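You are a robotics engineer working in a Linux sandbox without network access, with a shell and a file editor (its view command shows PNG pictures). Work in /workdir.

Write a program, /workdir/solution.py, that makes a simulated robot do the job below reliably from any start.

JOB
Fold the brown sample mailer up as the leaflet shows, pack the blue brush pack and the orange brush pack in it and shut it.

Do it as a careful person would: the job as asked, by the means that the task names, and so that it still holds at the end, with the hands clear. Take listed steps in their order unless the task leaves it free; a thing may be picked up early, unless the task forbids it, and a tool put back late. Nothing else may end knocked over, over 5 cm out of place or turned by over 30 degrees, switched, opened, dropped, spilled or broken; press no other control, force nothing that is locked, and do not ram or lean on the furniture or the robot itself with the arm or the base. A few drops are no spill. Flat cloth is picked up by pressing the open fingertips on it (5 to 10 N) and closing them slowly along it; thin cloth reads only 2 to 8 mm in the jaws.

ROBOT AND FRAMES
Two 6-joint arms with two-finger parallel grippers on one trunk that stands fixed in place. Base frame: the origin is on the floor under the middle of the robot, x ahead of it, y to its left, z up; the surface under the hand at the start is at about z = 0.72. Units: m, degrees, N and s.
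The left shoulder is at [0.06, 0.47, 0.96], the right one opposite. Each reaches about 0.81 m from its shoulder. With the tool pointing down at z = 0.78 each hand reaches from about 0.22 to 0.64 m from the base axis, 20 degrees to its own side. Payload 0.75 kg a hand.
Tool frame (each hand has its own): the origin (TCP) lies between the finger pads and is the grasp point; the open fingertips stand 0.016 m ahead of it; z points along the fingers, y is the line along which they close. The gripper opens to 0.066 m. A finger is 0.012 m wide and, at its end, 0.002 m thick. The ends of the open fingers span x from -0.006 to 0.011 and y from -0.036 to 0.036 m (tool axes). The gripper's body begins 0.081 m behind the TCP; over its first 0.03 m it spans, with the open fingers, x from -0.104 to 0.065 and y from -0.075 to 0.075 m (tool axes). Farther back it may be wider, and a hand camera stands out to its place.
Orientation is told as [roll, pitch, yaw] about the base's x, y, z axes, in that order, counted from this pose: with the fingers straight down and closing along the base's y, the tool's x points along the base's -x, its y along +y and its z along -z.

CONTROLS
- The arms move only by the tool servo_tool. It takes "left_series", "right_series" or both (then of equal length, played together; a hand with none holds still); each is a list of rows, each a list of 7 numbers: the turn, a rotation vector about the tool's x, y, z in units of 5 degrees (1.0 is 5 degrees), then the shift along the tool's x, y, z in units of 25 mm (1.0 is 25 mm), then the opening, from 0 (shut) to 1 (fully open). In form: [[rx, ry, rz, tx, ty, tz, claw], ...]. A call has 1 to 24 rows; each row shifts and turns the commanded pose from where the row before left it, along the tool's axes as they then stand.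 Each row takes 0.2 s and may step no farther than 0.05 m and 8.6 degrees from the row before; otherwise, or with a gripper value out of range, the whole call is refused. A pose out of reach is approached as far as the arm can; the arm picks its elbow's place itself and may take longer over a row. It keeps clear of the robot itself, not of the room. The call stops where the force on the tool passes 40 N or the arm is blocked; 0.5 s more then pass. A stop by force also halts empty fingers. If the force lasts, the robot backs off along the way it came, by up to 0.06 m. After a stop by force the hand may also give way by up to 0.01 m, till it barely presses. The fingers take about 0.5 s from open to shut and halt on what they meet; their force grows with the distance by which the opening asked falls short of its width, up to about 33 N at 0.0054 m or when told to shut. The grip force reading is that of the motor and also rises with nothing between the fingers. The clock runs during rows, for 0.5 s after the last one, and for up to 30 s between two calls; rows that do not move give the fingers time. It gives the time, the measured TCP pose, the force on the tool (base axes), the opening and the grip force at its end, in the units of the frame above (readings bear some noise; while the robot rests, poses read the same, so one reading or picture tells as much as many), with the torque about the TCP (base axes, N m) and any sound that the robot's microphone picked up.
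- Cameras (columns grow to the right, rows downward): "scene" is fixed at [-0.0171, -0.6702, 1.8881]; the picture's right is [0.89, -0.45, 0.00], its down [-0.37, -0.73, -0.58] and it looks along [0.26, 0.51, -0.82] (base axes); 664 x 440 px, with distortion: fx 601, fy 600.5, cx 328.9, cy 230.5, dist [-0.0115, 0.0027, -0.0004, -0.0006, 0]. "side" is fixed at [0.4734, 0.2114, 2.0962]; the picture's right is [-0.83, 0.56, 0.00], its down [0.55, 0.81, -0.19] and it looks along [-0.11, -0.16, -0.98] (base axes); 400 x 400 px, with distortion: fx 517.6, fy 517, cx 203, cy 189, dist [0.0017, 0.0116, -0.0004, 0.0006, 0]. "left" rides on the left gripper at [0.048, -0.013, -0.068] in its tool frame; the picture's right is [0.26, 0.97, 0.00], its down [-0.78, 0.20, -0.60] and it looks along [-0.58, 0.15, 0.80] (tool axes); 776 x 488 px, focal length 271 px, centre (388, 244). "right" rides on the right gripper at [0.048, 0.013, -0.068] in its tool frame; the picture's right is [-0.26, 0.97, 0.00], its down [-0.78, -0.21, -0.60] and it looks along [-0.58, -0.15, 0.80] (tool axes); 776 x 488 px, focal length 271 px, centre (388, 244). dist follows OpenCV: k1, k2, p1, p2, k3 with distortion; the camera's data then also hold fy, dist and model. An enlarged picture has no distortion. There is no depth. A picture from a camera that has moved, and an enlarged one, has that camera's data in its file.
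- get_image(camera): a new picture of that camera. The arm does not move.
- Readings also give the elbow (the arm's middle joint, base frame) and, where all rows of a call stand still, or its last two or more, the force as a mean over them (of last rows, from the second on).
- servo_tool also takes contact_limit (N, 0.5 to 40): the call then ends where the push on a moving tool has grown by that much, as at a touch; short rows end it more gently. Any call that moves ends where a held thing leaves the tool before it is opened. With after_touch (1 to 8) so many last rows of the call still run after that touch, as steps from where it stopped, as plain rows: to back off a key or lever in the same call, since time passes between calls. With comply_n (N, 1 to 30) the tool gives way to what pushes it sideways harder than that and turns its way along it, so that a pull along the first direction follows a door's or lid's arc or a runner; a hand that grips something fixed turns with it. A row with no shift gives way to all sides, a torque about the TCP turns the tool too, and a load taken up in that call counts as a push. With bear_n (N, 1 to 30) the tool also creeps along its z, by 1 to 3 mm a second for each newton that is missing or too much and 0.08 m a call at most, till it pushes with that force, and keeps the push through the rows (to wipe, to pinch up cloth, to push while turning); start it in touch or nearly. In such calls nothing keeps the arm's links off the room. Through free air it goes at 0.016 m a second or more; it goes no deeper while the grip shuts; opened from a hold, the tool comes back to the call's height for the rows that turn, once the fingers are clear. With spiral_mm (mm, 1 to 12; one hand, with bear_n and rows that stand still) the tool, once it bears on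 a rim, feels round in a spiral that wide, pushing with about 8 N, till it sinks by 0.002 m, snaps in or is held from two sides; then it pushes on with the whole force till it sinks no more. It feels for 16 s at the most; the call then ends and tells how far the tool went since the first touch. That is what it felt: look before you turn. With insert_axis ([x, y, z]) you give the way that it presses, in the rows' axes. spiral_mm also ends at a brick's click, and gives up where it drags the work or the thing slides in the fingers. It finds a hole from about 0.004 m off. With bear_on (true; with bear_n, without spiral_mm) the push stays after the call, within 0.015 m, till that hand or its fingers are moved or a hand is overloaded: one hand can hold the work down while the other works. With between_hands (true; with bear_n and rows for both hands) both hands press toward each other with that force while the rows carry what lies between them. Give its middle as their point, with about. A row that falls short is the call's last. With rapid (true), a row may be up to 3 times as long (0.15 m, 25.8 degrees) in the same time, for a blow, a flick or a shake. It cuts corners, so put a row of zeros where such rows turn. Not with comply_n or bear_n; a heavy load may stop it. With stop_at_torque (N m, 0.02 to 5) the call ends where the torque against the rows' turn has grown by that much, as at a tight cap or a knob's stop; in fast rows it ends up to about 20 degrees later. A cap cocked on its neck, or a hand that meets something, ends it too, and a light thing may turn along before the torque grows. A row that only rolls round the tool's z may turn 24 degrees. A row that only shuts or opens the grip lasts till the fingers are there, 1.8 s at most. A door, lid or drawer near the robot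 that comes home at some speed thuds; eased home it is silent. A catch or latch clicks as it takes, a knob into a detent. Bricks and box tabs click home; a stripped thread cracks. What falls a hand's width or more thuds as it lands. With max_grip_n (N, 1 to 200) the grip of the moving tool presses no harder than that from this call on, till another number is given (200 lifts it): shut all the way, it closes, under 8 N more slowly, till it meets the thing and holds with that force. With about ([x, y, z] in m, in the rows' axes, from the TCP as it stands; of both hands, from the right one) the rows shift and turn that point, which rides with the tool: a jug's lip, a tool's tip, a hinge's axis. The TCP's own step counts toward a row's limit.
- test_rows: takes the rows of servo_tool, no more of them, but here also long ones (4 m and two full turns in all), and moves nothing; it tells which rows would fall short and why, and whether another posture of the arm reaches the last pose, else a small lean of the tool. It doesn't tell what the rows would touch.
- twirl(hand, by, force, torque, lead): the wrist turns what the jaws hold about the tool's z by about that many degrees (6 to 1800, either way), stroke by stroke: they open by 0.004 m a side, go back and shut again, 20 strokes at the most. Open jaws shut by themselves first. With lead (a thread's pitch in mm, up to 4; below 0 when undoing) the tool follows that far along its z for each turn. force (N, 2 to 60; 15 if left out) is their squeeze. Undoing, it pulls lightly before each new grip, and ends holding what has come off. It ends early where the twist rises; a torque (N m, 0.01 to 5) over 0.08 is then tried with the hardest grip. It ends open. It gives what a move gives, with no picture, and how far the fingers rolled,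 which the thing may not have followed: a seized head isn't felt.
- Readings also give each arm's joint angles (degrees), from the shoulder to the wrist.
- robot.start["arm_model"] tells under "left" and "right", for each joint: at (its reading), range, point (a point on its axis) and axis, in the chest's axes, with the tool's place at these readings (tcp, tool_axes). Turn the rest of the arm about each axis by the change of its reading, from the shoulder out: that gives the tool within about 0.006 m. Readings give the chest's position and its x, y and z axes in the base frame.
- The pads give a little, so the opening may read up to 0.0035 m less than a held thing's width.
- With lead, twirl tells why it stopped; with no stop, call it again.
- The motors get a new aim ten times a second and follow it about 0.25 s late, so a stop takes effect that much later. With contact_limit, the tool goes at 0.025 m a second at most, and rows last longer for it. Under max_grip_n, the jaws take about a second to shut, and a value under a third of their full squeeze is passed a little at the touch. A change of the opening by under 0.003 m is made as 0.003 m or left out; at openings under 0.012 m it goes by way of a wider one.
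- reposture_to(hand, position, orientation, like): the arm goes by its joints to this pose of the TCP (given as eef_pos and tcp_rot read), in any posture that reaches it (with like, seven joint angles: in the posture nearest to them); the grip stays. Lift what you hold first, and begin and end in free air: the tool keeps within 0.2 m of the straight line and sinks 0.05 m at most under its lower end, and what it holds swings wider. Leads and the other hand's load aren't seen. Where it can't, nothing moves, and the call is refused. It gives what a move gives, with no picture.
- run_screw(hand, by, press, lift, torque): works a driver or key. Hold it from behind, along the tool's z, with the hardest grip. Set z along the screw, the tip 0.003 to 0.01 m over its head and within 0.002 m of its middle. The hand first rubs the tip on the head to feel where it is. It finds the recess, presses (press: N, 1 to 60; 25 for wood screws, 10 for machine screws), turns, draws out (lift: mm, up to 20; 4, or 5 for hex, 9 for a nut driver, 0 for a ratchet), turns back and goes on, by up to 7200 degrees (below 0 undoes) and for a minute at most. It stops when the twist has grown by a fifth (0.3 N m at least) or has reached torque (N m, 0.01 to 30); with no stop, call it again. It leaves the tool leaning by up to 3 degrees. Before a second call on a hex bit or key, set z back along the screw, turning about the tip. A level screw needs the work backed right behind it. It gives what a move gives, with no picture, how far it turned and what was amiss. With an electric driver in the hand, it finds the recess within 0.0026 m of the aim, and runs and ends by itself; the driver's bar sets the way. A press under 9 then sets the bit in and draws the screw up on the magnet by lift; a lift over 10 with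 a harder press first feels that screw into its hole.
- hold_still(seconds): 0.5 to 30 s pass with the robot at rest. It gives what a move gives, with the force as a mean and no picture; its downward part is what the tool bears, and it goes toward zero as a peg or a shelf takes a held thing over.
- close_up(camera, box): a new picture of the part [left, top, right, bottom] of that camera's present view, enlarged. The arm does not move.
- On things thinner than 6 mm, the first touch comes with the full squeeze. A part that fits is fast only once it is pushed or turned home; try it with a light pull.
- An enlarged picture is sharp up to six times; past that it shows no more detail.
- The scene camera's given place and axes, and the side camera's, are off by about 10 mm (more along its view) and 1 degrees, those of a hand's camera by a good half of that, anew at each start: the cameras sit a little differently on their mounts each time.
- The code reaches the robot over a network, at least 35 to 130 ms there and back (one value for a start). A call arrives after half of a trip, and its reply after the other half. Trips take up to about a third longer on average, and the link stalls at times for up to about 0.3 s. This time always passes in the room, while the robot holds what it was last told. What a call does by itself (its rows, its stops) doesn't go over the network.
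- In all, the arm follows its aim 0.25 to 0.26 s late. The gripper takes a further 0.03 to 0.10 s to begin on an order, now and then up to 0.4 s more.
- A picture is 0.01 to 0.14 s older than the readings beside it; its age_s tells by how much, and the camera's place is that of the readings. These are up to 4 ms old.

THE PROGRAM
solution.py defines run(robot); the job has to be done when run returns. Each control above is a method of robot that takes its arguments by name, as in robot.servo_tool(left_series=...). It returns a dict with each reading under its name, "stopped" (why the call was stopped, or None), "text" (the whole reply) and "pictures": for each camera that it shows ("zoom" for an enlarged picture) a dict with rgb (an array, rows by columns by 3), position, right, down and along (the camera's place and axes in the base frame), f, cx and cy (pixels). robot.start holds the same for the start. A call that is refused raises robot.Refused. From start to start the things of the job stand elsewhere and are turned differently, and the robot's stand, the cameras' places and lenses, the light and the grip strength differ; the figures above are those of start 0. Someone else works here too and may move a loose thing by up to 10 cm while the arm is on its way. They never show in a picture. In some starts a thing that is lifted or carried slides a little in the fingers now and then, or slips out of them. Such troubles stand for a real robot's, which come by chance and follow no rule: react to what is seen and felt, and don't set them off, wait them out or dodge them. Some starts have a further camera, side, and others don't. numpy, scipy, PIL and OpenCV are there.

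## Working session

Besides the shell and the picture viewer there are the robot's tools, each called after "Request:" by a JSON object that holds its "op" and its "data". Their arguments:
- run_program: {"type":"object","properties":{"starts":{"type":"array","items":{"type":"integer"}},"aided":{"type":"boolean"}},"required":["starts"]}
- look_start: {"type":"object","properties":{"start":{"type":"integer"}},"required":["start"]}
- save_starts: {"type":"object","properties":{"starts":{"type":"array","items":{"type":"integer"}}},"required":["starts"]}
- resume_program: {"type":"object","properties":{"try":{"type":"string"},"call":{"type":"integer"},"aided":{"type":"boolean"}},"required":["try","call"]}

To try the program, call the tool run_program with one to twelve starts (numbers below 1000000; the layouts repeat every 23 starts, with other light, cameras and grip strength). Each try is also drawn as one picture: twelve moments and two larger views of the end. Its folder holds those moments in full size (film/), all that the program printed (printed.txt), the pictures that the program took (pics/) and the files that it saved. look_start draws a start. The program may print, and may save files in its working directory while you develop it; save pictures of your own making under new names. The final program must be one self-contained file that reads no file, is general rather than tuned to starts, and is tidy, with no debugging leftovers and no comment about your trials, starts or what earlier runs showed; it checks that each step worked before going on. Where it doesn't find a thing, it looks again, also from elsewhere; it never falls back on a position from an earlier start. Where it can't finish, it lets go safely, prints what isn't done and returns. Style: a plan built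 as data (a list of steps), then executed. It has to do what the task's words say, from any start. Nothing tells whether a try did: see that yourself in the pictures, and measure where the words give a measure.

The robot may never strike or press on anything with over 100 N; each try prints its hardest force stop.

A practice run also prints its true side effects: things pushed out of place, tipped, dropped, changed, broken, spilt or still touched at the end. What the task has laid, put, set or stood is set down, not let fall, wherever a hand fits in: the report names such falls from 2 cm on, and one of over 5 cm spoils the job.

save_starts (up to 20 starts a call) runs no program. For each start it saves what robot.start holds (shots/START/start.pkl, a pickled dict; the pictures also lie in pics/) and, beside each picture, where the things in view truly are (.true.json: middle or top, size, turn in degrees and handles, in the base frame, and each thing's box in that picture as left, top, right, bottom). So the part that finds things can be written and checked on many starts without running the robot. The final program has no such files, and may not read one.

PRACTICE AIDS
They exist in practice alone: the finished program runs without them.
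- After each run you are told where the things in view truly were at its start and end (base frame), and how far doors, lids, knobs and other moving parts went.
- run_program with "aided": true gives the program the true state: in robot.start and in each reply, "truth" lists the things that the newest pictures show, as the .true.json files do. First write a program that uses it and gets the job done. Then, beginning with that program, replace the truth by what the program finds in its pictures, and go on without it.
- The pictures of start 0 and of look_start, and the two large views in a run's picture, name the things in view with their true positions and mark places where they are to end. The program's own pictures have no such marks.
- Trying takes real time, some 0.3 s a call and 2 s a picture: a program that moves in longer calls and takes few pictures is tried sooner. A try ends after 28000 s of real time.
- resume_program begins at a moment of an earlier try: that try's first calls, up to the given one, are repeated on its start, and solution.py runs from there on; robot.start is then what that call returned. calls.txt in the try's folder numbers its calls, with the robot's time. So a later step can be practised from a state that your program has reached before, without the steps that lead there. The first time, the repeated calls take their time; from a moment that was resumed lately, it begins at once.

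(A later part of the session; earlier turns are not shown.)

```bash
cd /workdir/dev; ls -la; wc -l lib0.py kin.py model.py motion.py plan.py see.py look.py track.py steps.py rem.py; cat f.sh all.sh go.py
```

```text
total 480
drwxr-xr-x 2 agent agent  4096 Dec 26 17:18 .
drwxr-xr-x 7 agent agent  4096 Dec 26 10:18 ..
-rw-r--r-- 1 agent agent   661 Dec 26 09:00 CAL.pkl
-rwxr-xr-x 1 agent agent   631 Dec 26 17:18 all.sh
-rw-r--r-- 1 agent agent 85975 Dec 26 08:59 cal.pkl
-rw-r--r-- 1 agent agent   523 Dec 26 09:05 cals.py
-rw-r--r-- 1 agent agent  2833 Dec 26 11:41 clr.py
-rw-r--r-- 1 agent agent   954 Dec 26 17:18 drv.py
-rw-r--r-- 1 agent agent  1122 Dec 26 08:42 e1.py
-rw-r--r-- 1 agent agent  1376 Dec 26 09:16 e10.py
-rw-r--r-- 1 agent agent   990 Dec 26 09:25 e11.py
-rw-r--r-- 1 agent agent  1840 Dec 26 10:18 e12.py
-rw-r--r-- 1 agent agent  2161 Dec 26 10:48 e13.py
-rw-r--r-- 1 agent agent  1305 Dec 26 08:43 e2.py
-rw-r--r-- 1 agent agent   382 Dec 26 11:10 e20.py
-rw-r--r-- 1 agent agent   721 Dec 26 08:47 e3.py
-rw-r--r-- 1 agent agent  1035 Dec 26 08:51 e4.py
-rw-r--r-- 1 agent agent   322 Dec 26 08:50 e5.py
-rw-r--r-- 1 agent agent  1861 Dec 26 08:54 e6.py
-rw-r--r-- 1 agent agent  1324 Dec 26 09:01 e7.py
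-rw-r--r-- 1 agent agent  1109 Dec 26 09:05 e8.py
-rw-r--r-- 1 agent agent  1386 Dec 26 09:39 e9.py
-rwxr-xr-x 1 agent agent   224 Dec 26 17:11 f.sh
-rw-r--r-- 1 agent agent  2941 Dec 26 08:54 flatfit.py
-rw-r--r-- 1 agent agent   984 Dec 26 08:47 g.py
-rw-r--r-- 1 agent agent  1633 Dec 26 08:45 geo.py
-rw-r--r-- 1 agent agent   778 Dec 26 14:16 go.py
-rw-r--r-- 1 agent agent  1636 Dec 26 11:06 kin.py
-rwxr-xr-x 1 agent agent    54 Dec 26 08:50 last.sh
-rw-r--r-- 1 agent agent  3711 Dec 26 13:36 lay.json
-rw-r--r-- 1 agent agent  1535 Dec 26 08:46 lay.py
-rw-r--r-- 1 agent agent  1527 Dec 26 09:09 lay2.py
-rw-r--r-- 1 agent agent  1612 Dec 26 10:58 lay3.py
-rw-r--r-- 1 agent agent  2907 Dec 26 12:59 lib0.py
-rw-r--r-- 1 agent agent  1759 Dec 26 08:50 lib1.py
-rw-r--r-- 1 agent agent  4601 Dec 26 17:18 look.py
-rwxr-xr-x 1 agent agent    61 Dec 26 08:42 mk.sh
-rw-r--r-- 1 agent agent  4080 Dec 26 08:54 model.py
-rw-r--r-- 1 agent agent   674 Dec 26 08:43 mont.py
-rw-r--r-- 1 agent agent 11870 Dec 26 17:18 motion.py
-rw-r--r-- 1 agent agent  7417 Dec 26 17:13 plan.py
-rw-r--r-- 1 agent agent  1170 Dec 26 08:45 rect.py
-rw-r--r-- 1 agent agent  3104 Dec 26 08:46 rect2.py
-rw-r--r-- 1 agent agent  2111 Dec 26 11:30 region.py
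-rw-r--r-- 1 agent agent  1281 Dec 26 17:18 rem.py
-rw-r--r-- 1 agent agent  9792 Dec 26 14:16 see.py
-rw-r--r-- 1 agent agent 17556 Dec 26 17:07 sim.py
-rw-r--r-- 1 agent agent 27597 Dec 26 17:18 steps.py
-rw-r--r-- 1 agent agent 15088 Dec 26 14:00 steps_old1.py
-rw-r--r-- 1 agent agent 16204 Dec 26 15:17 steps_old2.py
-rw-r--r-- 1 agent agent 17268 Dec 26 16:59 steps_old3.py
-rw-r--r-- 1 agent agent  1027 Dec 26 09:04 t.py
-rw-r--r-- 1 agent agent  1238 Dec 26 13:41 t10.py
-rw-r--r-- 1 agent agent   912 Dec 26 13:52 t11.py
-rw-r--r-- 1 agent agent  1052 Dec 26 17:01 t12.py
-rw-r--r-- 1 agent agent  1338 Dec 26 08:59 t2.py
-rw-r--r-- 1 agent agent  1447 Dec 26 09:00 t3.py
-rw-r--r-- 1 agent agent  1005 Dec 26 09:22 t4.py
-rw-r--r-- 1 agent agent   815 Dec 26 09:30 t5.py
-rw-r--r-- 1 agent agent   766 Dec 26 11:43 t6.py
-rw-r--r-- 1 agent agent  1274 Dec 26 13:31 t7.py
-rw-r--r-- 1 agent agent  1174 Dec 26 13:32 t8.py
-rw-r--r-- 1 agent agent   763 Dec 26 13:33 t9.py
-rw-r--r-- 1 agent agent   666 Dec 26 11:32 top.py
-rw-r--r-- 1 agent agent  2983 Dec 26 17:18 track.py
-rw-r--r-- 1 agent agent   608 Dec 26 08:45 true_poses.npy
-rw-r--r-- 1 agent agent  1134 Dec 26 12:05 x1.py
-rw-r--r-- 1 agent agent   455 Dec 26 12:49 x2.py
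-rw-r--r-- 1 agent agent   193 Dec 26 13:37 x3.py
-rw-r--r-- 1 agent agent    11 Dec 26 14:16 x4.py
-rw-r--r-- 1 agent agent   750 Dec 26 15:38 x5.py
-rw-r--r-- 1 agent agent  2695 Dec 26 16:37 x6.py
-rw-r--r-- 1 agent agent  1141 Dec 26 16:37 x7.py
-rw-r--r-- 1 agent agent   385 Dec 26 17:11 x8.py
   53 lib0.py
   25 kin.py
   66 model.py
  166 motion.py
   83 plan.py
  130 see.py
   55 look.py
   41 track.py
  315 steps.py
   28 rem.py
  962 total
#!/bin/bash
# f.sh layout from to : run offline, condensed
python3 drv.py $1 $2 $3 "mu_f=0.9,mu_c=0.7,mu_t=0.8" > /tmp/o$1.txt 2>&1; grep -v "travel" /tmp/o$1.txt | sed 's/[LR].tip[pm]>front:[0-9]* *//g' | cut -c1-${W:-200}
#!/bin/bash
# all.sh from to "grep pattern" kw layouts...
a=$1; z=$2; pat=$3; kw=$4; shift 4; mkdir -p /tmp/out
printf '%s\n' "$@" | OMP_NUM_THREADS=1 xargs -P${P:-2} -I{} sh -c "python3 drv.py {} $a $z '$kw' > /tmp/out/{}.txt 2>&1"
for n in "$@"; do
 if grep -qE "^fail" /tmp/out/$n.txt; then echo "$n: $(grep '^==' /tmp/out/$n.txt | tail -1 | cut -d' ' -f2-5) $(grep -E '^(Short|Runt|.*Error)' /tmp/out/$n.txt | tail -1 | cut -c1-90) $(grep -oE 'File "steps", line [0-9]+' /tmp/out/$n.txt | tail -1| cut -d' ' -f4)"; fi
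 grep -E "^($pat)" /tmp/out/$n.txt | sed "s/^/$n: /;s/F\[[^]]*\]//" | cut -c1-${W:-130}; done; echo finished
"""go.py start|rundir from to [shot-from] [extra files]: build solution.py for a remote test"""
import sys,base64,pickle,glob
w,a,z=sys.argv[1],int(sys.argv[2]),int(sys.argv[3]); shot=int(sys.argv[4]) if len(sys.argv)>4 else a; st=''; start=w
if a:
    d=glob.glob(f'/workdir/runs/{w}*')[0]; f=glob.glob(f'{d}/**/st{a}.pkl',recursive=True)[0]; raw=open(f,'rb').read(); st=base64.b64encode(raw).decode(); start=d.split('start')[-1]; print('resume',d,'call',pickle.loads(raw)[0])
src=''.join(open(f'/workdir/dev/{f}.py').read()+'\n' for f in ['lib0','kin','model','motion','plan','see','look','track','steps']+sys.argv[5:]+['rem'])
open('/workdir/solution.py','w').write(src+f'STATE={st!r}; FROM={a}; TO={z}; SHOT={shot}; START={int("".join(c for c in start if c.isdigit()))}\n')
```

```bash
cd /workdir/dev; cat steps.py
```

```text
from collections import namedtuple
HOME={'left':np.array([5,-15,105.]),'right':np.array([30,-5,95.])}
def radial(h,p): return unit([p[0]-0.06,p[1]-0.47*SIDE[h],0])
def home(b,*hands):
    for h in hands: travel(b,h,np.r_[HOME[h],b.arm[h].qg[3:]])
BODY=np.array([(x,y,-70) for x in (-30,30) for y in (-76,76)]+[(-104,y,-85) for y in (-24,24)]+[(66,y,-72) for y in (-27,27)]+[(x,y,-130) for x in (-35,35) for y in (-40,40)])/1000
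def approach(b,rise=90,back=0,**goals):
    for h,(p,R,width,q) in goals.items(): travel(b,h,b.arm[h].joints(p-R[:,2]*back/1000+UPWARD*rise/1000,R,q),width)
    b.move(step=0.02,free=True,**{h:[(w[0]-w[1][:,2]*back/1000,w[1],w[2])]*(back>0)+[w] for h,w in goals.items()})
def leave(b,*hands,rise=90,back=0):
    for h in hands: b.arm[h].bear=np.zeros(3)
    b.move(step=0.02,**{h:[b.here(h,back=back)]*(back>0)+[b.here(h,(0,0,rise),back)] for h in hands})
def outline(angles,below=0.035):
    Rs,ts=panel_frames(angles); P=np.einsum('nij,nj->ni',Rs[S_PANEL],S_POINT)+ts[S_PANEL]
    return P[(S_HINGE<0)&(P[:,2]<below),:2]
def pose_of(b): return np.array([*b.c[:2],rv(b.M)[2]])
def set_pose(b,pose): b.c=np.array([*pose[:2],TABLE]); b.M=ex([0,0,pose[2]])
def tray_gap(b,P):
    q=(P-b.tray[:2])@ex([0,0,b.tray[2]])[:2,:2]
    return np.linalg.norm(np.maximum(abs(q)-[0.085,0.095],0),axis=1).min()
def find_place(b,P,best,scale,front=0.1,suits=lambda pose:True):
    """the clear place for an outline that is nearest to the best one, and a way there"""
    start=pose_of(b); floor=np.array(PANELS['floor'][3])/1000; gap=min(0.015,tray_gap(b,placed(P,start))-0.002)
    grid=np.stack(np.meshgrid(np.arange(0.29,0.47,0.005),np.arange(-0.04,0.36,0.01),np.arange(-40,21,2)),-1).reshape(-1,3)
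    for goal in grid[np.argsort((((grid-best)/scale)**2).sum(1))]*[1,1,np.pi/180]:
        Q=placed(P,goal)
        if min(Q[:,0].min(),goal[0]-front*np.cos(goal[2]))>0.178 and Q[:,0].max()<b.span[1]+0.003 and placed(floor,goal)[:,0].min()>b.span[0]-0.015 and tray_gap(b,Q)>0.016 and tray_gap(b,placed(P*0.5,goal))>0 and suits(goal): break
    else: raise Short('no place for the mailer')
    for y in np.arange(goal[1],0.4,0.01):
        via=np.array([goal[0],y,goal[2]])
        if all(tray_gap(b,placed(P,start+(via-start)*u))>gap for u in np.linspace(0,1,15)): break
    return [p+(q-p)*u for p,q in ((start,via),(via,goal)) for u in np.arange(1,7)/6 if np.abs(q-p).max()>1e-3]
def carry(b,h,way):
    p,R=b.arm[h].goal; p,R=(p-b.c)@b.M,b.M.T@R; turns=[ex([0,0,w[2]]) for w in way]
    b.norec=True
    if way: b.move(step=0.015,ang=3,**{h:[(np.array([*w[:2],TABLE])+M@p,M@R,0) for w,M in zip(way,turns)]}); set_pose(b,way[-1])
    b.norec=False; b.note('carried to %s'%(pose_of(b)*[1,1,57.3]).round(3),h)
def note_room(b):
    x=placed(outline({}),pose_of(b))[:,0]; b.span=x.min(),x.max()+0.008; b.leaflet=x.max()+0.015,b.c[1]
def survey(b):
    b.ang=dict.fromkeys(HINGES,0); b.tray=np.array([0.45,-0.18,0])
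    for h in HANDS: b.swing(h,np.r_[HOME[h],0,90,45]); b.jaws(h,66)
    if OFFLINE: b.look(); t=b.T['black sample tray']; b.tray=np.array([*t['centre'][:2],np.radians(t['yaw'])]); return note_room(b)
    view=scene_view(b); pose,match,share=locate(view,view.brown,OUTLINES,TABLE,(0.39,0.19),0.18,np.radians(np.arange(-60,61,3)),0.006)
    print('scene',pose*[1,1,57.3],match,share); set_pose(b,pose); note_room(b); b.places=[pose]
    for h in HANDS: gather(b,h,7); note_room(b); home(b,h); b.compare()
    b.tray=np.array([*(np.array(b.T['blue brush pack']['centre'])+b.T['orange brush pack']['centre'])[:2]/2,np.radians(b.T['blue brush pack']['yaw']-90)])
def recalibrate(b):
    if OFFLINE: return home(b,*HANDS)
    b.places.append(pose_of(b)); home(b,'left')
    for h in HANDS[::-1]: gather(b,h,5); home(b,h); b.compare()
def hold(b,force,rise=90,**goals):
    approach(b,rise,**goals); b.settle(*goals,tol=0.002)
    b.move(step=0.003,**{h:[b.here(h,(0,0,-4))] for h in goals}); b.press(**{h:(0,0,-force) for h in goals})
def astride(b,hinge,out,r,a,w,z=0,most=8):
    """a station with one fingertip behind a hinge and the hand rolled away from the panel"""
    hinge,out=np.array([*hinge,0.]),np.array([*out,0.])
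    return leaned(b,hinge+out*r+UPWARD*(2.7+2*sin(max(a,0))+z),UPWARD*cos(a)-out*sin(a),-out*cos(a)-UPWARD*sin(a),w,dict.fromkeys(('front','fearL','fearR'),0),most=most,scale=8)
def unbite(b,h):
    a=b.arm[h]; a.goal=a.pose; a.qg=a.q.copy(); a.bear=np.zeros(3); a.claw=max(0,a.width-2)
    b.move(**{h:[b.here(h,(0,0,2)),b.here(h,(0,0,5)),b.here(h,(0,0,9),0,min(66,a.claw+9)),b.here(h,(0,0,14),8,66),b.here(h,(0,0,18),22,66)]}); b.note('let go',h)
def lever(b,h,hinge,out,length,top=48,most=8):
    """stand one fingertip behind a flat panel's hinge, squeeze its free edge with the other and roll the hand"""
    r=-2.5; wide=length+4-r; lean=-np.degrees(2.5/wide); at=lambda *v:astride(b,hinge,out,r,*v,most=most)
    way=steer(b,h,[at(lean,wide,5),at(lean,wide,-0.5)]+[at(a,length-r-1) for a in np.linspace(0,top,5)[1:]],rigid=True)
    approach(b,rise=60,**{h:way[0]}); b.settle(h); b.move(step=0.002,**{h:way[1:2]})
    b.press(tries=1,**{h:(0,0,-20)}); b.note('pressed',h); b.jaws(h,0,18); b.note('bite',h)
    b.move(step=0.004,ang=2,kw={'resume':False},**{h:[(p,R,0,q) for p,R,_,q in way[2:]]}); b.note('rolled',h); b.wait(2); unbite(b,h)
def crimp(b,h,hinge,out,length,route,top=40,most=8):
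    """close the jaws astride a lifted panel till it stands pinched between them"""
    a=b.arm[h]; r=-2; rolls=np.linspace(0,top,5); wide=min(66,length*cos(b.ang['front'])+10)
    way=steer(b,h,[astride(b,hinge,out,r,0,wide,z,most) for z in (35,5)]+[astride(b,hinge,out,r,t,wide,0,most) for t in rolls]+carried(b,astride(b,hinge,out,r,0,0,0,most),route[2::3])+carried(b,astride(b,hinge,out,r,42,0,0,most),route[-1:]),rigid=True)
    approach(b,rise=40,**{h:way[0]}); b.move(free=True,**{h:way[1:2]}); b.settle(h); b.move(step=0.002,**{h:way[2:3]}); b.press(tries=1,**{h:(0,0,-8)}); b.note('pressed',h)
    def opened(w,width): p,R=w[:2]; return p-R[:,1]*np.sign(R[:,1]@b.M@[*out,0])*(wide-width)/2000,R,width
    for w in way[2:7]:
        while True:
            was=a.width; b.move(step=0.004,ang=3,kw={'resume':False,'max_grip_n':25},**{h:[opened(w,max(0,was-9))]}); b.note('crimp',h)
            if a.width<6: b.jaws(h,0,30); b.move(**{h:[opened(way[2],0)]}); return True
            if a.width>was-3: break
    b.wait(2); unbite(b,h); return False
def nudge(b,h,far):
    """push the flat blank away from the robot by its thumb notch"""
    at=lambda X,z:leaned(b,np.array([X,0,z]),np.array([sin(24),0,cos(24)]),np.array([0,1.,0]),0,{},most=8)
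    way=steer(b,h,[at(-115,8),at(-115,1),at(-109+far,1)],rigid=True)
    approach(b,rise=60,**{h:way[0]}); b.settle(h,tol=0.002); b.move(step=0.003,**{h:way[1:2]}); b.press(tries=1,**{h:(0,0,-3)}); b.note('down',h)
    b.move(step=0.004,**{h:[b.here(h,(6+far,0,0))]}); b.note('nudged',h); b.move(**{h:[b.here(h,(-3,0,4))]}); leave(b,h,rise=60); b.c=b.c+b.M[:,0]*far/1000; look(b,h,views=1)
def front_wall(b):
    h='left'; Y=-42 if pose_of(b)[2]>0 else 42; notch=(-51.5,0),(-1,0)
    for attempt in range(3):
        lack=max(0.181-(p[:,None]+BODY@R.transpose(0,2,1))[...,0].min(1).max() for p,R,*_ in (astride(b,*notch,-2.5,-2.5,60),astride(b,(-51.5,Y),(-1,0),-2,0,66)))
        if lack>0: nudge(b,h,min(1000*lack+4,18))
    b.span=b.span[0],max(b.span[1],placed(outline({}),pose_of(b))[:,0].max()); route=lambda:find_place(b,outline({'front':85}),(0.335,0.18,-2),(0.02,0.03,4),0.145)
    for attempt in range(6):
        if b.ang['front']<14: lever(b,h,*notch,53.5,most=16)
        elif crimp(b,h,(-51.5,Y),(-1,0),62.4,route(),most=8): break
        leave(b,h,rise=50); look(b,h,'front',views=1)
    else: raise Short('front wall')
    b.note('pinched',h,az=90,el=10); b.arm[h].bear=np.array([0,0,-1.])
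    carry(b,h,route()); b.arm[h].bear=np.array([0,0,-6.])
    b.c=b.c+b.M[:,0]*(b.finger(h,(1,0,0))[0]+50.2)/1000
    way=steer(b,h,[astride(b,(-51.5,Y),(-1,0),*v) for v in ((-2,0,3),(-2,0,50),(-4,0,56,6),(-19,0,66,6),(-19,0,66),(-19,0,40),(-19,10,26),(-19,26,21),(-19,44,11))],holding=True)
    b.move(**{h:way[:2]}); b.arm[h].bear=np.zeros(3); b.move(step=0.006,**{h:way[2:5]}); b.press(tries=1,**{h:(0,0,-10)})
    b.move(step=0.006,ang=3,kw={'max_grip_n':28},**{h:way[5:]}); b.note('over',h,az=90,el=10); b.wait(4)
    b.move(**{h:way[:4:-1]}); b.arm[h].bear=np.zeros(3); b.note('off',h)
    leave(b,h,rise=110); b.ang['front']=80; look(b,h,'front')
def pin(b):
    """pin the flat blank to the table with the right hand"""
    hold(b,12,right=b.tip((20,-203,9),(0.2,-0.55,0.8),(0,1,0))+(np.array([50,40,90,0,60,0]),))
def lift_ear(b): h='left'; lever(b,h,(80,90),(0,1),48,44); leave(b,h,rise=100); look(b,h,'bearL',views=1)
def raise_back(b):
    h='left'; out=(1,0,0); fork=lambda a,d,z,up,w=66:b.on('bearL',{'bearL':a},(97,90+d,z),(sin(15),cos(15)*cos(up),cos(15)*sin(up)),out,w,(0,0,-1))
    w=fork(15,68,-9,28); approach(b,**{h:w+(ik(h,*w[:2],True),)}); b.settle(h); b.note('before',h)
    b.move(step=0.006,**{h:[fork(18,36,-6,26),fork(32,34,-3,14),fork(46,30,-1.5,0),fork(46,16,-1.5,0),fork(46,16,-1.5,0,14)]})
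    b.jaws(h,0,28); b.note('ear gripped',h); b.arm[h].bear=np.array([0,0,-2.])
    roll=lambda th:b.on('bearL',{'back':th,'bearL':np.interp(th,[0,45,85],[46,33,0])},(97,106,0),(sin(15),cos(15),0),out)
    if b.arm[h].width>1.2: b.move(**{h:[roll(th) for th in np.linspace(0,104,15)[1:]]}); b.note('roll',h); b.wait(2); b.move(**{h:[roll(th) for th in (90,80,70,60)]}); b.ang.update(back=52,bearL=12)
    b.arm[h].bear=np.zeros(3); b.jaws(h,40); b.note('rest',h); leave(b,h,back=40,rise=60); look(b,h,'back','bearL',views=1)
def press_back(b):
    h='left'; out=(1,0,0); under=(0,0,-1); deep=lambda th,y=81,w=0:b.on('back',{'back':th},(105,y,0),(sin(25),cos(25),0),out,w)
    th=b.ang['back']; w=deep(th,150,44); approach(b,rise=40,**{h:w+(ik(h,*w[:2],True),)}); b.move(**{h:[deep(th,81,44)]}); b.jaws(h,0,28); b.note('wall gripped',h); b.arm[h].bear=np.array([0,0,-2.])
    b.move(**{h:[deep(t) for t in np.linspace(th,120,9)[1:]]}); b.note('roll',h,az=90,el=30)
    def push(th,r,u):
        lag=u*(th-112); n=np.array([-sin(lag),0,-cos(lag)]); rad=np.array([cos(lag),0,-sin(lag)])
        return b.on('back',{'back':th},(51.5+r,81,-1.35),rad*sin(25+5*u)+np.array([0,cos(25),0])+n*0.15*u,rad,3+u*47,under)
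    b.move(step=0.003,**{h:[push(122,53,0.5),push(124,52,1)]}); b.note('open',h,az=90,el=5)
    b.move(step=0.004,**{h:[push(130,49,1),push(136,47,1),push(141,46,1)]}); b.note('push',h)
    b.press(**{h:b.M@[-4,0,-11]}); b.note('pressed',h,az=90,el=5); b.wait(4); b.arm[h].bear=np.zeros(3)
    back=lambda th:b.on('back',{'back':th},(98,81,-1.35),(sin(25),cos(25),-0.1),out,50,under)
    b.arm[h].claw=55; b.move(**{h:[w[:2]+(55,) for w in (push(126,46,1),back(112),back(100),back(88),back(75))]}); b.note('off',h)
    leave(b,h,back=80); b.ang.update(back=80,bearL=6); look(b,h,'back','lid','front')
def front_grip(b,h,angle,width):
    """a station for holding the front wall near its end"""
    s=SIDE[h]; leans=[(t,m) for t in range(4,37,8) for m in (s,-s)]; a=max(angle,84)
    ws=[b.tip(point('front',{'front':angle},(-95.5-0.45*max(t-20,0),s*(56-0.25*max(t-20,0)),0)),(-cos(t)*cos(a),s*sin(t),cos(t)*sin(a)),(0,m,0),width) for t,m in leans]
    return np.array([w[0] for w in ws]),np.array([w[1] for w in ws]),width,{'front':0},(),np.array([((t-20)/10)**2+4*(m!=s) for t,m in leans])
def tipped(b,station):
    """what a station becomes when the mailer is tipped up about its back edge"""
    p,R=station[:2]; edge=b.c+b.M@[0.0515,0,0]; turn=ex(b.M[:,1]*np.radians(18))
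    return edge+(p-edge)@turn.T,turn@R
def reaches(b,h,stations,pose,spare=4):
    """whether one of the stations' poses serves at all of them with the mailer at this place"""
    return np.min([room(b,h,*carried(b,st,[pose])[0][:2])[1] for st in stations],axis=0).max()>spare
UNDER=[{'tuck':112,'lid':5},{'tuck':70,'lid':6,'wingL':90,'wingR':90}]
def take_front(b,h,route=()):
    """hold the mailer by its front wall, clear of where it and the lid's flaps will go"""
    grip=front_grip(b,h,88,0); end=route[-1] if route else pose_of(b)
    later=[(*grip[:3],{'front':0,**A},(),0) for A in UNDER] if len(b.latched)==2 else carried(b,grip,route[2::3])+carried(b,tipped(b,grip),[end])
    way=steer(b,h,[front_grip(b,h,b.ang['front'],30),grip]+later,rigid=True)
    approach(b,rise=60,back=30,**{h:way[0]}); b.jaws(h,0); b.note('front gripped',h)
    if not 1<b.arm[h].width<7: raise Short('the front wall is not in the jaws')
    b.arm[h].bear=np.array([0,0,-2.]); b.move(**{h:way[1:2]}); b.ang['front']=88; b.holder=h
def bear_down(b,h,force=10): b.arm[h].bear=np.array([0,0,-force]); b.move(**{h:[b.here(h)]})
def let_go(b):
    h='right' if b.holder=='pin' else b.holder; b.arm[h].bear=np.zeros(3)
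    if b.holder=='pin': leave(b,h)
    else: b.move(**{h:[b.here(h,width=30)]}); leave(b,h,back=40,rise=80); b.ang['front']=84
    home(b,h); b.holder=None
def hold_by(b,holder):
    """change over to this way of holding the mailer"""
    if b.holder==holder: return
    if b.holder: let_go(b)
    if holder=='pin': pin(b); b.holder=holder
    elif holder:
        home(b,OTHER[holder]); look(b,holder,'front',views=1); take_front(b,holder); bear_down(b,holder); look(b,OTHER[holder],'back',views=1)
def both_reach(b):
    grips={g:[front_grip(b,g,74,30),front_grip(b,g,88,0)] for g in HANDS}
    return lambda pose:all(reaches(b,g,v+[tipped(b,v[1])],pose) for g,v in grips.items())
def bring_near(b):
    h='left'; route=find_place(b,outline(b.ang),(0.345,0.12,0),(0.03,0.03,8),0.14,both_reach(b)); take_front(b,h,route); carry(b,h,route); bear_down(b,h); look(b,OTHER[h],'back','bearR',views=1)
def ear(b,h,name):
    s=SIDE[h]; e=1 if name=='back' else -1; panel=name[0]+'ear'+h[0].upper(); start=b.ang[panel]
    def at(a,gap=0,rise=0):
        A={name:np.interp(a,[0,50,95,150],[b.ang[name],88,88,73 if name=='back' else 88]),panel:a,'sway':(-10,0,9)}
        return poke(b,point(panel,A,(e*74,s*129,-4.5-gap))+UPWARD*rise,A,[panel])
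    way=steer(b,h,[poke(b,np.array([e*80,s*158,48]),{},[panel]),at(start,12,4)]+[at(a) for a in np.linspace(start,157+5*b.attempt,9)]+[at(a) for a in (130,105,86)]+[at(86,14,4),poke(b,np.array([e*15,s*140,55]),{panel:86},[panel])])
    approach(b,rise=60,**{h:way[0]}); b.note('start',h)
    b.move(step=0.012,ang=6,**{h:way[1:11]}); b.note('ear in',h,az=90*s,el=50,half=0.17); b.wait(4)
    b.move(step=0.02,ang=7,**{h:way[11:]}); leave(b,h,rise=55); b.note('ear done',h); b.ang[panel]=90; look(b,h,panel,name)
def chain(h): return [k+h[0].upper() for k in ('outer','top','inner')]
def on_flap(h,r,*angles,X=6): return point(chain(h)[2],dict(zip(chain(h),angles)),(X,SIDE[h]*r,-1.35))
def flap_finger(b,h,which,P,up,w,most=32):
    s=SIDE[h]; return leaned(b,np.array(P,float),np.array([0,s*cos(up),sin(up)]),which*np.array([0,-s*sin(up),cos(up)]),w,dict.fromkeys(chain(h),0),most=most)
def raise_wall(b,h):
    s=SIDE[h]; g=OTHER[h]; finger=lambda *v:flap_finger(b,h,-1,*v)
    enter=[finger((-24,s*y,z),45,66,16) for y,z in ((241,13),(208,11))]
    rise=[finger(on_flap(h,r,*A),up,66) for r,A,up in ((172,(12,1,1),42),(168,(30,2,1),38),(170,(50,3,2),32),(174,(72,4,3),28),(180,(90,9,6),26))]
    away=[finger((6,s*y,z),up,66) for y,z,up in ((150,68,26),(215,60,30),(240,75,34))]
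    way=steer(b,h,enter+rise+away)
    p,R=b.arm[g].goal; edge=b.c+b.M@[0.0515,0,0]; turn=ex(b.M[:,1]*np.radians(18))
    b.arm[g].bear=np.zeros(3); b.move(**{g:[(edge+turn@(p-edge),turn@R,0)]})
    approach(b,rise=50,back=10,**{h:way[0]}); b.note('before',h)
    b.move(step=0.008,**{h:way[1:2]}); b.note('in',h)
    b.arm[g].bear=np.array([0,0,-10.]); b.move(**{g:[(p,R,0)]})
    b.move(step=0.008,**{h:way[2:7]}); b.note('up',h); b.wait(2); b.move(step=0.016,**{h:way[7:]}); leave(b,h,rise=70); b.note('raised',h); b.ang[chain(h)[0]]=48; look(b,h,chain(h)[0],views=1)
def draw_near(b,h):
    """carry the mailer, its flaps raised, to where both hands reach its side walls well"""
    P=np.vstack([outline(b.ang),block((-0.06,0.06),np.linspace(-0.2,0.1,16),(0,))[:,:2]])
    route=find_place(b,P,(0.335,0.02,4),(0.025,0.04,10),0.14,both_reach(b)); b.arm[h].bear=np.array([0,0,-2.]); carry(b,h,route); bear_down(b,h); look(b,OTHER[h],'back',views=1)
def fine(b,tag,h):
    n=h[0].upper(); print('   ',tag,b.st(h),*['%s=%.1f'%(k,b.T[LONG[k]]['now']) for k in ('front','back','fear'+n,'bear'+n,'outer'+n,'top'+n,'inner'+n)],'g%.0f'%b.arm[h].grip,b.r.report() if OFFLINE else '')
def square(b,h):
    """push the back wall upright by the lid and let it come back slowly, so that its ears lie low"""
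    s=SIDE[h]; start=b.ang['back']+b.ang['lid']
    def at(a,gap=0,out=0): A={'back':min(a-b.ang['lid'],91),'lid':max(a-91,b.ang['lid'])}; return poke(b,point('lid',A,(208,s*(68+out),-3-gap)),A,['lid','tuck','wing'+h[0].upper()])
    way=steer(b,h,[at(start,22,25),at(start,14),at(90),at(99),at(90),at(80),at(80,10,25)],rigid=True)
    approach(b,rise=40,back=20,**{h:way[0]}); b.move(step=0.012,**{h:way[1:4]}); b.note('pushed',h,az=90,el=10); b.wait(1)
    b.move(step=0.005,**{h:way[4:6]}); b.move(**{h:way[6:]}); leave(b,h,rise=40,back=20); b.ang['back']=84; look(b,h,'back',views=1)
def roll_wall(b,h):
    s=SIDE[h]; X=4; n=h[0].upper(); finger=lambda *v:flap_finger(b,h,*v); on=lambda *v:on_flap(h,*v,X=X); outer,top,inner=[b.ang[k] for k in chain(h)]
    if b.ang['back']<83 or b.attempt or not b.latched: square(b,h)
    angles={**dict.fromkeys(chain(h),0),'fear'+n:0,'bear'+n:0}
    def jaws(low,lean,width,outer=90):
        P=point(chain(h)[0],{chain(h)[0]:outer},(X,s*(92+low),-1.35+min(0,lean)*0.2)); lean+=90-outer
        return leaned(b,P,np.array([0,s*sin(lean),cos(lean)]),np.array([0,s*cos(lean),-sin(lean)]),width,angles,most=36,step=4,pivot=20)
    def pinch(T,d,low,outer=90,slack=0):
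        top=min(90,0.8*T); y,z=(on(163+d,90,top,T-top)-[0,s*94.6,low])[1:]; return jaws(low,np.degrees(np.arctan2(z,-s*y)),np.hypot(y,z)+slack,outer)
    if top+inner<60:
        enter=[finger(-1,(X,s*250,35),36,32),finger(1,(X,s*205,58),36,32)]+[finger(1,on(r,*A),up,w) for r,A,up,w in ((192,(48,3,2),32,36),(192,(70,6,4),27,42),(192,(88,12,8),22,46))]
        enter+=[pinch(*w) for w in ((45,30,52),(68,31,50),(90,32,44))]
    else: enter=[pinch(105,34,41,a,slack) for a,slack in ((outer-12,26),(outer,16),(72,8))]
    roll=[pinch(*w) for w in ((105,34,41),(120,37,37),(135,41,31),(148,46,26))]+[jaws(21,-6,w) for w in (28,20,14,8)]
    way=steer(b,h,enter+roll); b.heard=''
    approach(b,rise=70 if top+inner<60 else 30,back=10 if top+inner<60 else 40,**{h:way[0]}); b.note('before',h)
    for part in (way[1:-8],way[-8:-3],way[-3:]): b.move(step=0.008,kw={'max_grip_n':200},**{h:part}); fine(b,'roll',h)
    b.jaws(h,12); a=b.arm[h]; p,R=a.goal; out=b.M[:,1]*s; y=R[:,1]*np.sign(R[:,1]@out); pivot=p+(y*4-R[:,2]*14)/1000
    def wrung(t,width=0):
        turn=ex(b.M[:,0]*s*np.radians(t)); return pivot+turn@(p-pivot-y*(30*sin(max(t-6,0)))/2000),turn@R,width
    for t in (12,18,20):
        b.jaws(h,0,18); b.move(step=0.004,ang=3,**{h:[wrung(t)]}); fine(b,'wrung',h); b.jaws(h,a.width+6); fine(b,'eased',h)
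        if 'click' in b.heard: break
        b.move(**{h:[wrung(0,16)]})
    b.move(**{h:[(p,R,32)]}); leave(b,h,back=50,rise=50); b.note('side done',h,az=200)
    b.ang.update(zip(chain(h),(90,84,96) if 'click' in b.heard else (52,41,68))); look(b,h,*chain(h))
    if b.ang[chain(h)[0]]>82 and b.ang['top'+n]+b.ang['inner'+n]>160: b.latched.add(h)
PACKS=('blue brush pack','orange brush pack')
def find_pack(b,name):
    if OFFLINE: return
    scene_view(b); h='right'; Q=viewpoints(b,h,[np.array(b.T[name]['centre'])],(0.2,0.24,0.28)); Q=Q[gaps(b,h,Q,66)>40]; R=fkv(h,Q)[1]
    travel(b,h,Q[np.argmin(np.abs((Q-b.arm[h].qg)*[2,2,2,1,1,1]).max(1)+300*R[:,2,2])],66); b.wanted=(name,); snap(b,h)
def packed(b,name): X,Y,z=(b.T[name]['centre']-b.c)@b.M*1000; return abs(X)<45 and abs(Y)<40
def pack(b,name,X,lean,tilt=15):
    h='right'; find_pack(b,name); t=b.T[name]; M=ex([0,0,np.radians(t['yaw']-90)]); c=np.array(t['centre'])-[0,0,0.009]+getattr(b,'gauge',np.zeros(3))*[1,1,0]
    T=ex([0,-np.radians(lean),0])@ex([-np.radians(tilt),0,0]); grip=np.array([0,-42,7.]); low=(block((-19,19),(-67,67),(0,18))@T.T)[:,2].min()
    ways=[(e,attitude(np.array([0,-sin(t),cos(t)]),np.array([0,m,0.])),t) for e in (M,M@ex([0,0,np.pi])) for t in range(6,55,8) for m in (1,-1)]
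    def pick(rise,width): return np.array([c+e@(grip+[0,0,rise]-R@[4,0,16])/1000 for e,R,_ in ways]),np.array([e@R for e,R,_ in ways]),width,{},(),np.array([((t-30)/15)**2 for *_,t in ways])
    def put(X,Y,rise): return np.array([b.c+b.M@(T@(grip-R@[4,0,16])+[X-(T@grip)[0],Y,4-low+rise])/1000 for _,R,_ in ways]),np.array([b.M@T@R for _,R,_ in ways]),42,{},(),0
    way=steer(b,h,[pick(0,58),pick(60,42),put(X-25,-200,80),put(X-20,0,85),put(X-4,0,55),put(X,0,0)],rigid=True,turn=180)
    approach(b,rise=60,**{h:way[0]}); b.jaws(h,0,15); b.note('pack gripped',h); OFFLINE or snap(b,h)
    b.move(step=0.02,ang=7,**{h:[(p,R,0,q) for p,R,_,q in way[1:5]]}); b.move(step=0.008,**{h:[way[5][:2]+(0,)]}); b.note('pack down',h,az=-90,el=10)
    b.jaws(h,45); b.move(**{h:[b.here(h,(0,0,25),width=45),b.here(h,(-15,0,90),width=45)]}); b.note('pack in',h,az=180,el=70); b.wanted=(name,); OFFLINE or snap(b,h)
    t=b.T[name]; print('   pack at',((t['centre']-b.c)@b.M*1000).round(),round(t['yaw']-np.degrees(rv(b.M)[2]))%180,round(t['tilt'])); look(b,h,views=1)
def beside(b,h,panel,A,P,width,finger,leans,pushed=(),best=0):
    """a station for a hand that comes from the side with its jaws across a panel of the lid"""
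    s=SIDE[h]; ways=[(t,m) for t in leans for m in (1,-1)]; Rs,ts=panel_frames(A); turn=Rs[NAMES.index(panel)]
    ws=[b.tip(P,turn@(sin(t),s*cos(t),0),turn@(m*cos(t),-m*s*sin(t),0),width,None if finger is None else turn@(0,0,finger)) for t,m in ways]
    return np.array([w[0] for w in ws]),np.array([w[1] for w in ws]),width,A,pushed,np.array([((t-best)/20)**2 for t,m in ways])
def tuck(b,h):
    s=SIDE[h]; A0={k:b.ang[k] for k in ('back','lid','tuck')}
    def at(a,width=0,Y=60):
        A={**A0,'tuck':a,'lid':np.interp(a-A0['tuck'],[0,30],[A0['lid'],A0['lid']+4])}; st=beside(b,h,'tuck',A,point('tuck',A,(242,s*Y,0)),width,None,range(-16,49,8),best=8)
        return (*st[:3],{**A,'tuck':a+180},(),st[5])
    way=steer(b,h,[at(A0['tuck'],36,100),at(A0['tuck'],36)]+[at(a) for a in np.linspace(A0['tuck'],112,7)[1:]]+[at(66),at(66,30),at(66,30,100)],rigid=True)
    approach(b,rise=30,back=20,**{h:way[0]}); b.move(**{h:way[1:2]}); b.jaws(h,0,30); b.note('flap gripped',h,az=200)
    b.move(step=0.008,ang=6,**{h:way[2:8]}); b.note('flap folded',h,az=200); b.wait(3); b.move(ang=6,**{h:way[8:]}); leave(b,h,rise=30,back=20); b.note('flap done',h); b.ang['tuck']=65; look(b,h,'tuck','lid',views=1)
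def wing(b,h):
    s=SIDE[h]; name='wing'+h[0].upper(); A0={k:b.ang[k] for k in ('back','lid')}; start=b.ang[name]
    def at(a,width=66,gap=0,out=0,give=0):
        A={**A0,name:a,'lid':A0['lid']+give}; P=point(name,A,(172,s*(124+out),-2.5-gap)); st=beside(b,h,'lid',A,P,width,1,range(-8,41,8),[name],best=16); return st
    push=[at(a,give=np.interp(a,[start,start+20,70,110],[0,6,6,0])) for a in np.linspace(start,128,7)]
    way=steer(b,h,[at(start,gap=16,out=30),at(start,gap=14)]+push+[at(160,19.5-2*b.attempt),at(120),at(90),at(90,gap=25)],rigid=True)
    approach(b,rise=30,back=20,**{h:way[0]}); b.move(step=0.01,**{h:way[1:9]}); b.note('wing in',h,az=90*s,el=60); b.move(step=0.005,kw={'max_grip_n':200},**{h:way[9:10]}); b.note('wing over',h,az=90*s,el=60); b.wait(3)
    b.move(step=0.015,**{h:way[10:]}); leave(b,h,rise=30,back=40); b.note('wing done',h); b.ang[name]=92; look(b,h,name,'lid',views=1)
def shut(b,h):
    s=SIDE[h]; L0,F0=b.ang['lid'],b.ang['tuck']; d=32
    def vee(L,F,gap=0,width=None,roll=0,Y=45):
        A={'back':b.ang['back'],'lid':L+90-b.ang['back'],'tuck':F}; rear,front=point('lid',A,(214.1-d,s*Y,-1.35)),point('tuck',A,(214.1+d,s*Y,-1.35))
        across=ex([0,np.radians(roll),0])@unit(rear-front); up=np.cross(across,[0,1.,0])
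        return leaned(b,rear+up*gap,unit(up+[0,s,0]),across,np.linalg.norm(rear-front) if width is None else width,A,['lid','tuck'],most=40,scale=30)
    L0+=b.ang['back']-90; fold=[vee(L,np.interp(L,[L0,max(44,L0+1)],[F0,114])) for L in np.linspace(L0,66,8)]
    way=steer(b,h,[vee(L0,F0,25,66),vee(L0,F0,3,66)]+fold+[vee(68,100,0,50,10),vee(76,96,0,66,25),vee(84,92,0,66,36),vee(90,90,0,66,45)])
    approach(b,rise=30,back=20,**{h:way[0]}); b.move(**{h:way[1:3]}); b.note('vee',h,az=90*s,el=5)
    for i,k in ((3,6),(6,8),(8,10),(10,12),(12,14)): b.move(step=0.007,kw={'max_grip_n':200},**{h:way[i:k]}); b.note('shut%d'%k,h,az=-90*s,el=5)
    b.press(tries=2,**{h:(0,0,-6)}); b.note('pressed',h); b.wait(5); leave(b,h,rise=60); b.note('shut',h,az=200); b.ang.update(lid=90,tuck=90); look(b,h,'lid','tuck'); b.note('later',h)
def back_off(b):
    """open both hands, lift them clear and look again"""
    for h in HANDS:
        a=b.arm[h]; a.goal=a.pose; a.qg=a.q.copy(); a.cmd=a.rp,a.rR; a.qc=a.q.copy(); a.bear=np.zeros(3)
    for h in sorted(HANDS,key=lambda h:h==b.holder):
        for act in (lambda:b.jaws(h,min(66,b.arm[h].width+24)),lambda:b.move(**{h:[b.here(h,back=40)]}),lambda:b.move(**{h:[b.here(h,(0,0,60))]}),lambda:home(b,h)):
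            try: act()
            except Short as why: print('   backing off:',why)
    b.holder=None
Step=namedtuple('Step','what act args holder hinges done tries',defaults=((),None,3))
def past(**angles): return lambda b:all(b.ang[k]>a for k,a in angles.items())
def side_steps(h):
    g=OTHER[h]; n=h[0].upper()
    return [Step('raise the %s outer wall'%h,raise_wall,(h,),g,chain(h),past(**{'outer'+n:32}))]+[Step('draw the mailer near',draw_near,(g,),g,())]*(h=='right')+[Step('roll the %s wall in'%h,roll_wall,(h,),g,chain(h),lambda b:h in b.latched)]
def ear_steps(h): return [Step('turn the %s %s ear in'%(h,wall),ear,(h,wall),OTHER[h],[wall[0]+'ear'+h[0].upper()],past(**{wall[0]+'ear'+h[0].upper():85})) for wall in ('back','front')]
STEPS=[Step('find the mailer',survey,(),None),Step('fold the front wall up',front_wall,(),None,['front'],past(front=70)),
 Step('lift a back ear',lift_ear,(),'pin',['bearL'],past(bearL=14)),Step('raise the back wall',raise_back,(),'pin',['back','bearL'],past(back=35)),Step('crease the back wall',press_back,(),'pin',['back'],past(back=72)),
 Step('bring the mailer near',bring_near,(),None),*ear_steps('right'),*ear_steps('left'),*side_steps('left'),*side_steps('right'),
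 *[Step('pack the '+name,pack,(name,*place),None,(),lambda b,name=name:packed(b,name)) for name,place in zip(PACKS,((22,30),(-14,10)))],
 Step('fold the tuck flap',tuck,('right',),'left',['tuck'],past(tuck=50)),Step('fold the right wing',wing,('right',),'left',['wingR'],past(wingR=86)),Step('fold the left wing',wing,('left',),'right',['wingL'],past(wingL=86)),
 Step('shut the lid',shut,('left',),None,['lid','tuck'],past(lid=82,tuck=75))]
def attempt(b,step):
    """do one step till its check is met"""
    for b.attempt in range(step.tries):
        try:
            hold_by(b,step.holder); step.act(b,*step.args)
            if step.done is None or step.done(b): return True
            print('   not yet:',step.what)
        except Short as why:
            print('   Short',why,[(f.name,f.lineno) for f in __import__('traceback').extract_tb(why.__traceback__)][1:]); b.note('stopped',*HANDS,az=200); back_off(b); look(b,'left',*step.hinges)
            if step.done and step.done(b): return True
    return False
```

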